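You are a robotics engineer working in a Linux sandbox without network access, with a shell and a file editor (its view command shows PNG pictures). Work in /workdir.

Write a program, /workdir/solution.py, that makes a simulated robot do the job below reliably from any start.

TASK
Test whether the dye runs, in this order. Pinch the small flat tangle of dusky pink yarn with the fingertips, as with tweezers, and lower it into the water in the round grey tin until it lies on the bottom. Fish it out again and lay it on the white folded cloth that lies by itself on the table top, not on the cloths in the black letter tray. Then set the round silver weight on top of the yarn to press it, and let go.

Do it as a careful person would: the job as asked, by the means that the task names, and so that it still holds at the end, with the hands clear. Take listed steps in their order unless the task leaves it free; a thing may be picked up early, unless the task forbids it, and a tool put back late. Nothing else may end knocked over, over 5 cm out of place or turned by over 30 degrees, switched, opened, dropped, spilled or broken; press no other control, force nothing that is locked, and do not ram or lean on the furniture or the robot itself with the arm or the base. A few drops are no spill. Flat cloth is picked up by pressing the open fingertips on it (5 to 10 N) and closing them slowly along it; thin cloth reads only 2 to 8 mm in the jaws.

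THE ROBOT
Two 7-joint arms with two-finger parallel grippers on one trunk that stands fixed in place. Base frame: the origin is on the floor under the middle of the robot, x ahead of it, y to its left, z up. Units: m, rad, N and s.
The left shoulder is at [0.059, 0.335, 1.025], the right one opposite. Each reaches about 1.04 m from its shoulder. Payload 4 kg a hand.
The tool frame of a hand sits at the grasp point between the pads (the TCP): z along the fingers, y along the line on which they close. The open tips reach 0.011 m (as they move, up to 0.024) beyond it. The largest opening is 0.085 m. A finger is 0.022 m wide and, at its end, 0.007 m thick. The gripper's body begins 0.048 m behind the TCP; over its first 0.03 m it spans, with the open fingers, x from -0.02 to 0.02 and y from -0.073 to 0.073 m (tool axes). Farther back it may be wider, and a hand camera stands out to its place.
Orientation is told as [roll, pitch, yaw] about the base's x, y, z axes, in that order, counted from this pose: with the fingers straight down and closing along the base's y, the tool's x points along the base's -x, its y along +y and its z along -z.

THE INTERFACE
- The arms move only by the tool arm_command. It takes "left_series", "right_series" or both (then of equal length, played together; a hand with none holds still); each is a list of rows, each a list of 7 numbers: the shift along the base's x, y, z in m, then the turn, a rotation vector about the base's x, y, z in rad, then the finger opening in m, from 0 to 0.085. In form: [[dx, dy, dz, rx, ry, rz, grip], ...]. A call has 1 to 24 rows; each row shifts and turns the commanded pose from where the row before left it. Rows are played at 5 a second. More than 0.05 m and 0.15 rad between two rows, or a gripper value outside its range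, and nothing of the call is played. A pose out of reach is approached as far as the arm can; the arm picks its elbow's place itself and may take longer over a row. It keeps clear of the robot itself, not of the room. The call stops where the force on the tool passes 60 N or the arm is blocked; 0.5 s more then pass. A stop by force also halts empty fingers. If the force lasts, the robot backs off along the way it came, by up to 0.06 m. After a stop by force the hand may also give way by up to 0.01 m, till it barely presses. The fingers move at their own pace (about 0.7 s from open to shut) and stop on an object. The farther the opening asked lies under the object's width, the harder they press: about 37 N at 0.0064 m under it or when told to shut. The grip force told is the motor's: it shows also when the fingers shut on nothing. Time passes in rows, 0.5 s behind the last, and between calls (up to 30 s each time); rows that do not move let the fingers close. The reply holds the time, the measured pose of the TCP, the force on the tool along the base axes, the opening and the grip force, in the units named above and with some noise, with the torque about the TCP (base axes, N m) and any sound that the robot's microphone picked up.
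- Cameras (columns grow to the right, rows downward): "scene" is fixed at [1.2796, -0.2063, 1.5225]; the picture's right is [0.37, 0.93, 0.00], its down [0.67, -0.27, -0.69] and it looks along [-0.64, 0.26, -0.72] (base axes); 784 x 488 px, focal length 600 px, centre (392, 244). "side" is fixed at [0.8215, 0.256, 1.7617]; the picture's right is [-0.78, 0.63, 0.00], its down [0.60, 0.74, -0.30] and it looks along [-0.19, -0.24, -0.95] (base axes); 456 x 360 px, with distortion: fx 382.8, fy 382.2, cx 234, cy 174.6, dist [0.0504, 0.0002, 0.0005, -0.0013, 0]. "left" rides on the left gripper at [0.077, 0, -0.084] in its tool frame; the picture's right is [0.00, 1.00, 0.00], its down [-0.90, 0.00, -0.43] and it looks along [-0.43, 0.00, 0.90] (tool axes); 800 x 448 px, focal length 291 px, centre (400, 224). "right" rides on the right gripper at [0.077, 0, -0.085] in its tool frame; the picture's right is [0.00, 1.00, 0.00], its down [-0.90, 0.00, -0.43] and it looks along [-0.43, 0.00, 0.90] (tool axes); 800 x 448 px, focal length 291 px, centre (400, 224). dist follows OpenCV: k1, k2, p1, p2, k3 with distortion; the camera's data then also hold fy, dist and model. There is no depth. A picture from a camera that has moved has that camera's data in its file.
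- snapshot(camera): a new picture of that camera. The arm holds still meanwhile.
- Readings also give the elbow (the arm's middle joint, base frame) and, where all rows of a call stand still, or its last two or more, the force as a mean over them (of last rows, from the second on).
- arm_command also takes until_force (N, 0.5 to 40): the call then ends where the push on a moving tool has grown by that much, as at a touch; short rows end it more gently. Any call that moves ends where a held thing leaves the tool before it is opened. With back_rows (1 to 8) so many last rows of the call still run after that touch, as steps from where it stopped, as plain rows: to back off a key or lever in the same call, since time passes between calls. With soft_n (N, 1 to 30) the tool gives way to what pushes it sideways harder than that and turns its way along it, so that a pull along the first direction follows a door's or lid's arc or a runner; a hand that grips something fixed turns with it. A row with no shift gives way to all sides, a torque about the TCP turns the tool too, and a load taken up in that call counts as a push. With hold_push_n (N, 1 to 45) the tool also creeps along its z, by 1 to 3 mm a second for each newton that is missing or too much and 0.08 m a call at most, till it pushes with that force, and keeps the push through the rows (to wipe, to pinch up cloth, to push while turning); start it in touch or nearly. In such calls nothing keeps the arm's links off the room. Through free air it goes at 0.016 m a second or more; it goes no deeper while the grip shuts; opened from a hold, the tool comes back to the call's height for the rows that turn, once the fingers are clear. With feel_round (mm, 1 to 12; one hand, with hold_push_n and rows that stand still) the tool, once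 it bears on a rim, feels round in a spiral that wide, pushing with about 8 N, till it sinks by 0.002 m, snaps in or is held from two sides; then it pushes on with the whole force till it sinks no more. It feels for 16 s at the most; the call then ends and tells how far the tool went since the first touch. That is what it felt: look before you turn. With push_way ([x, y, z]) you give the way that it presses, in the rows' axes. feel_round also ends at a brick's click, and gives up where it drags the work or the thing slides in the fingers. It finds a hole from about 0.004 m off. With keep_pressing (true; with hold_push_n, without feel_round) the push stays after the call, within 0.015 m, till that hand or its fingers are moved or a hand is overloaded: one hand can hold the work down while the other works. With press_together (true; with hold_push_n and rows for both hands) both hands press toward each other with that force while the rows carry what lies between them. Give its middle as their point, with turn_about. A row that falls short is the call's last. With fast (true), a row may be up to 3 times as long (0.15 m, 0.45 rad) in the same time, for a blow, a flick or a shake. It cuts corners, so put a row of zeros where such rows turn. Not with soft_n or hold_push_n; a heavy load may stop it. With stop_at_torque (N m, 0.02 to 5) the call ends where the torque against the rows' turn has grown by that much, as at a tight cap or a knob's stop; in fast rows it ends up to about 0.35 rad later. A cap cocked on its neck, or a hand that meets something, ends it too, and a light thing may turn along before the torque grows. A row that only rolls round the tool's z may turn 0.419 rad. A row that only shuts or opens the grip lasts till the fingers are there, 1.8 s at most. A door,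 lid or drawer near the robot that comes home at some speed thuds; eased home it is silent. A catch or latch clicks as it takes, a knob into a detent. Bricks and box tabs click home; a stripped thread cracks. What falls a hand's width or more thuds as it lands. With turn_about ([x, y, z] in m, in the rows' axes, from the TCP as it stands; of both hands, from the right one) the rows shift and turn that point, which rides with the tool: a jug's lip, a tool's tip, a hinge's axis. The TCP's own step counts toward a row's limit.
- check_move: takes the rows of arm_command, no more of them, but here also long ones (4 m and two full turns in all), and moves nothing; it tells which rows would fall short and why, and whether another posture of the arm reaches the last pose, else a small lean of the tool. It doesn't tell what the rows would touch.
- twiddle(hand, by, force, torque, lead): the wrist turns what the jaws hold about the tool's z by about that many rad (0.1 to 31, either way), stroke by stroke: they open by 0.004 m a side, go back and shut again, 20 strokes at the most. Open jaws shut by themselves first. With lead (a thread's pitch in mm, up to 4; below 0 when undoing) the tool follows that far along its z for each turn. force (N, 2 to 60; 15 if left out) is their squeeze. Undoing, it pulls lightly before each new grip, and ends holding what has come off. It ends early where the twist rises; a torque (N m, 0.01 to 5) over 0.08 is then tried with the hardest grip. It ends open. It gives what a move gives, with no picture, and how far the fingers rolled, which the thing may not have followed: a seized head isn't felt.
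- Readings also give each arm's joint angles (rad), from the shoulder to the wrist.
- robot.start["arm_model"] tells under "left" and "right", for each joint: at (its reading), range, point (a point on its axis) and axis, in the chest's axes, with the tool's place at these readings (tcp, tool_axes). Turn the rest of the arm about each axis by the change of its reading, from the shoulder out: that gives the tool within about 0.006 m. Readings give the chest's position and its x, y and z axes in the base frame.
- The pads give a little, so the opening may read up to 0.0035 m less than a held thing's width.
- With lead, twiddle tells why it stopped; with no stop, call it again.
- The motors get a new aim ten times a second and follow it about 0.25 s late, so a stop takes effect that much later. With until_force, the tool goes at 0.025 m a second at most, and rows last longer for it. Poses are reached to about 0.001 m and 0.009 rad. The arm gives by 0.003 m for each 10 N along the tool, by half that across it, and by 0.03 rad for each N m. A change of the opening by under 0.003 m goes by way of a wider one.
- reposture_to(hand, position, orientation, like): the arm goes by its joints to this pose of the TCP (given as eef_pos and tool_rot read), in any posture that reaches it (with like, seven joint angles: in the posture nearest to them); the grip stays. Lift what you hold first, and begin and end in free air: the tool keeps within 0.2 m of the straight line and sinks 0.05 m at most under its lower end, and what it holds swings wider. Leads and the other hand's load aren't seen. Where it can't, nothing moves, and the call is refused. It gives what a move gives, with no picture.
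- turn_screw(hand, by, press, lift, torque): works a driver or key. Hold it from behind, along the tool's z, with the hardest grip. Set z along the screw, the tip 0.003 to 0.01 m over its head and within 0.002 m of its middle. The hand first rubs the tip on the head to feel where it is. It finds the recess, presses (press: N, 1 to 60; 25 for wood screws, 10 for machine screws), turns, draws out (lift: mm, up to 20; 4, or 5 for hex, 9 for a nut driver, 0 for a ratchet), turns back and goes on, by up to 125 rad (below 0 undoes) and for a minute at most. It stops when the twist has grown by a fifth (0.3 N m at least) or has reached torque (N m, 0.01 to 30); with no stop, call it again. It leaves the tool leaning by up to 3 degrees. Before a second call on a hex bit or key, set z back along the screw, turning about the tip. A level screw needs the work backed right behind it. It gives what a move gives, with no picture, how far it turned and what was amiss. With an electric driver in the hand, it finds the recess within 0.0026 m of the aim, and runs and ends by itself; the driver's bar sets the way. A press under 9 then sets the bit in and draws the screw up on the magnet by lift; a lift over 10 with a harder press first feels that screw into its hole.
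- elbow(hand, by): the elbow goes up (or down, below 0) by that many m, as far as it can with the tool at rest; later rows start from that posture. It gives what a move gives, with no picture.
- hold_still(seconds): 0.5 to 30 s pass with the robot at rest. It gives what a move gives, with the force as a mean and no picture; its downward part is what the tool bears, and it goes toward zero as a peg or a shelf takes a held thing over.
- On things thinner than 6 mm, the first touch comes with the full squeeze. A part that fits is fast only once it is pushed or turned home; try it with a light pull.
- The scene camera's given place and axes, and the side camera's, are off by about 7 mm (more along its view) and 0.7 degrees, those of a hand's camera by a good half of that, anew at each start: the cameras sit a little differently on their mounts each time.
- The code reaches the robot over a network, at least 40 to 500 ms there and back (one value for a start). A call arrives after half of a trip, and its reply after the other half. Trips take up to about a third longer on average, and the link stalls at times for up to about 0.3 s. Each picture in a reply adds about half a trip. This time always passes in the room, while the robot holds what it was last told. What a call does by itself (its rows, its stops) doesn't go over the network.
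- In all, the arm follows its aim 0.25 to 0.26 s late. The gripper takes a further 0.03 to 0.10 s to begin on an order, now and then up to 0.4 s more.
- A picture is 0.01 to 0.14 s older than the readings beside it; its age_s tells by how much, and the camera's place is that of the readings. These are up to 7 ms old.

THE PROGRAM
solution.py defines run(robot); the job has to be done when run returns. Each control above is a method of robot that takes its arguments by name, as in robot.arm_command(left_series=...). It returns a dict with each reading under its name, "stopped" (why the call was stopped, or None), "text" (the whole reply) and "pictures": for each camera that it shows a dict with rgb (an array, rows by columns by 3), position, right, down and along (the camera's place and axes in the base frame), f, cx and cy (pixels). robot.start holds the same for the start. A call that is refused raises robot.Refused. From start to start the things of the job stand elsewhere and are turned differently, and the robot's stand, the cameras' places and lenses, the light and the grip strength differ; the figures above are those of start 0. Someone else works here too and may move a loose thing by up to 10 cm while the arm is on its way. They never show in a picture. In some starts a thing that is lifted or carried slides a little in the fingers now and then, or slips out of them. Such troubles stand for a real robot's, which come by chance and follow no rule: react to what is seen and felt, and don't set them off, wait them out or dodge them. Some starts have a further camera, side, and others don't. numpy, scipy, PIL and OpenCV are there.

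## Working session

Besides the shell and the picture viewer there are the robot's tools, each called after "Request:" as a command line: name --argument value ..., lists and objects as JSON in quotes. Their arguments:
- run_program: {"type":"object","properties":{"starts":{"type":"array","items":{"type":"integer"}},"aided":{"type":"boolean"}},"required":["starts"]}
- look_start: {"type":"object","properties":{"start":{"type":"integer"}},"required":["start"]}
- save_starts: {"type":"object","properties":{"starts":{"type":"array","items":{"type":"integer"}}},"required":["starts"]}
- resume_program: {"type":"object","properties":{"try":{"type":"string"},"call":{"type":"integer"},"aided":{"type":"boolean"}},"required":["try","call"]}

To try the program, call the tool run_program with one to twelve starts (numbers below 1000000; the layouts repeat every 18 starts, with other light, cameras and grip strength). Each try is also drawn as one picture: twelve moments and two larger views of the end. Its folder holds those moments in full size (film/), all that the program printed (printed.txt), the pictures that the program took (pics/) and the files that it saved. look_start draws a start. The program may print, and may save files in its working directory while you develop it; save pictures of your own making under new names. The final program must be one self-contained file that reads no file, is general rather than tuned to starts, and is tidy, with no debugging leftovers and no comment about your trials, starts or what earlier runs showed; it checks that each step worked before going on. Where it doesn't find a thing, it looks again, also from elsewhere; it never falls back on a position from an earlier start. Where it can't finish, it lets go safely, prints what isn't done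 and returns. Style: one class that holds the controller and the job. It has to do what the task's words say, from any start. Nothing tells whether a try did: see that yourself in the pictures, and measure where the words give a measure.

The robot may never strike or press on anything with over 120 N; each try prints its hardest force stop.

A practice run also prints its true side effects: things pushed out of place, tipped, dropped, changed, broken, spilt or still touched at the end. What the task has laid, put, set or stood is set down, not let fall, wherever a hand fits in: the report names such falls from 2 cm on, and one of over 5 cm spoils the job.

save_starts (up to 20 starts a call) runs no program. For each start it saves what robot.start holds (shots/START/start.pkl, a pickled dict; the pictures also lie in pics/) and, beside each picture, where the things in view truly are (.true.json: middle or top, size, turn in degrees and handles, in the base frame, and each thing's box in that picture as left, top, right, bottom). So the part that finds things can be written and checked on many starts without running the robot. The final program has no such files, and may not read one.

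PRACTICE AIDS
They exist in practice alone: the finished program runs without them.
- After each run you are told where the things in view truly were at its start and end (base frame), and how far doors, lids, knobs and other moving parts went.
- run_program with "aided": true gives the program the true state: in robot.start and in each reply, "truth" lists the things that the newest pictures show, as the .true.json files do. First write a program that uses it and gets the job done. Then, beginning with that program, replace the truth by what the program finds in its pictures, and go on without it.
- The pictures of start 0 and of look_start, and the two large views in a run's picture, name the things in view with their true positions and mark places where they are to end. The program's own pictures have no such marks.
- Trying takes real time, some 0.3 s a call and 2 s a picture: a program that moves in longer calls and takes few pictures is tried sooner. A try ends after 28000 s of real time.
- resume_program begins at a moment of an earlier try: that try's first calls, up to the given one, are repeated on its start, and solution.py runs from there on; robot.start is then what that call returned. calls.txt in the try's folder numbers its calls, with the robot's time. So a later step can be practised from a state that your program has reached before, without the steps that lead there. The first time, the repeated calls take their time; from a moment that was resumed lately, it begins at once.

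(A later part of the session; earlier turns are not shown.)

View /workdir/view/empty.png

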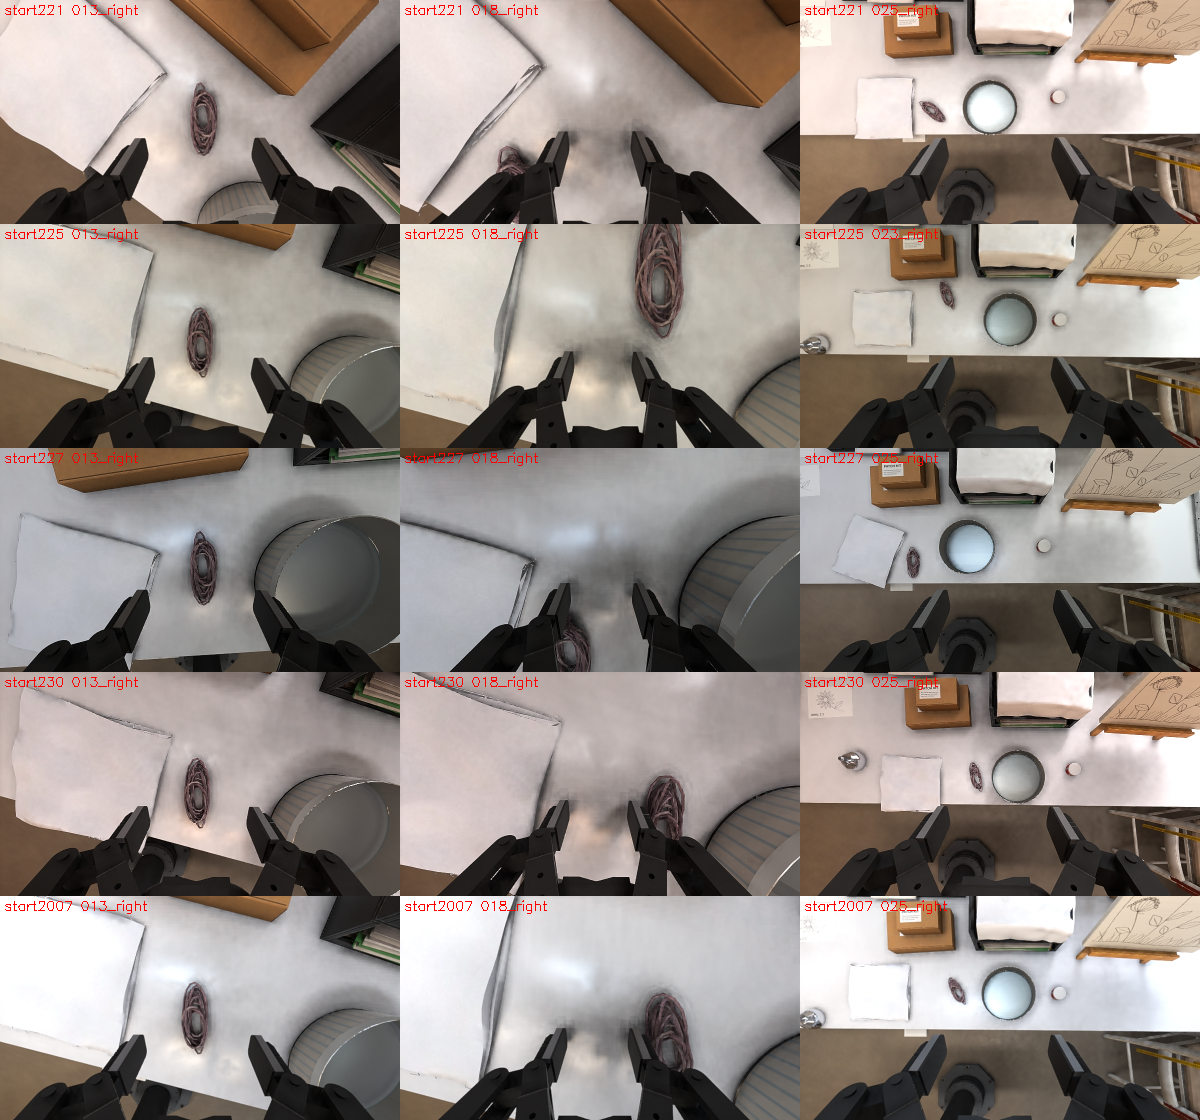

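```bash
cd /workdir && python3 - <<'P'
import glob,json,cv2,numpy as np
ims=[]
for d in sorted(glob.glob('runs/02[89]_*')):
    c=[(f[:-5]+'.png',json.load(open(f))) for f in sorted(glob.glob(d+'/pics/*_right.json'))[1:]]
    c=[x for x in c if x[1]['position'][2]<1.06 and x[1]['position'][1]<-.14]
    f=c[-2][0]; im=cv2.resize(cv2.imread(f)[20:380,220:580],(200,200),interpolation=cv2.INTER_AREA)
    cv2.putText(im,d.split('start')[1],(4,14),0,.5,(0,0,255),1); ims.append(im)
cv2.imwrite('view/dips.png',np.vstack([np.hstack(ims[i:i+6]) for i in range(0,24,6)]))
P
grep -l "weight slipped" runs/02[89]*/printed.txt
```

```text
runs/028_start219/printed.txt
runs/028_start226/printed.txt
runs/028_start228/printed.txt
```

View /workdir/view/dips.png

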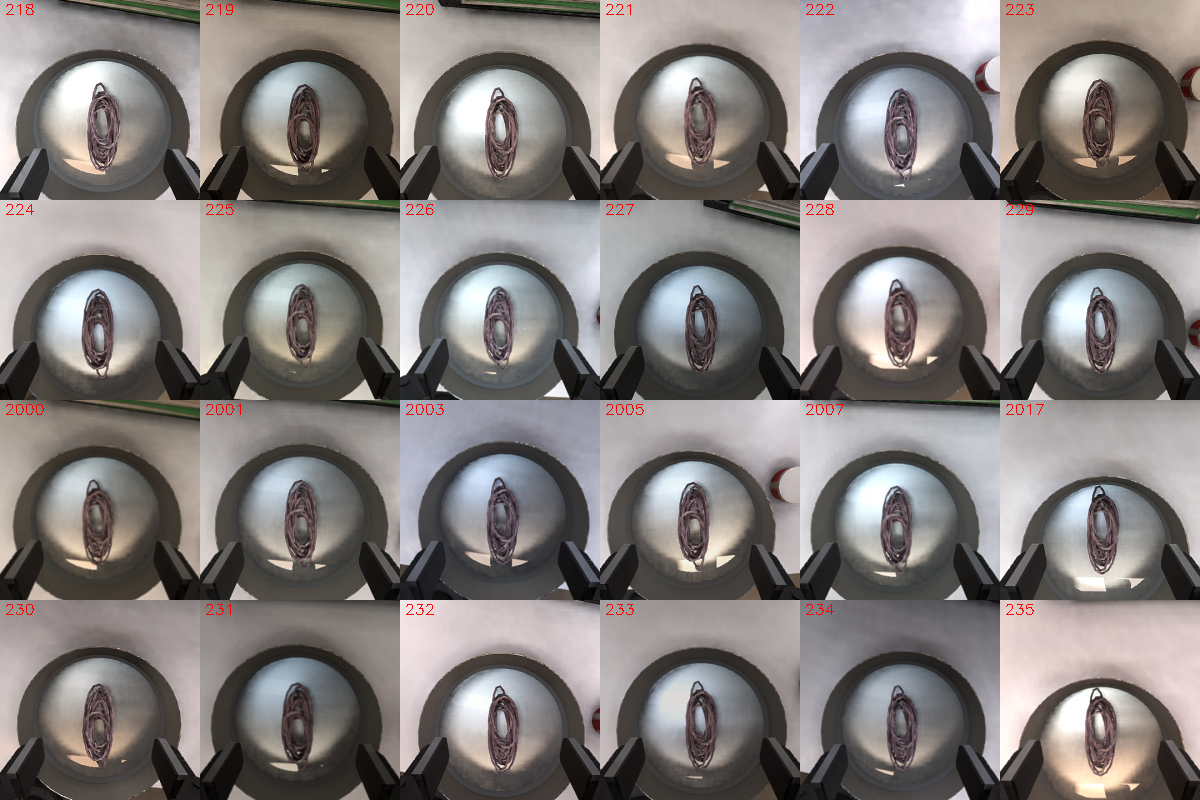

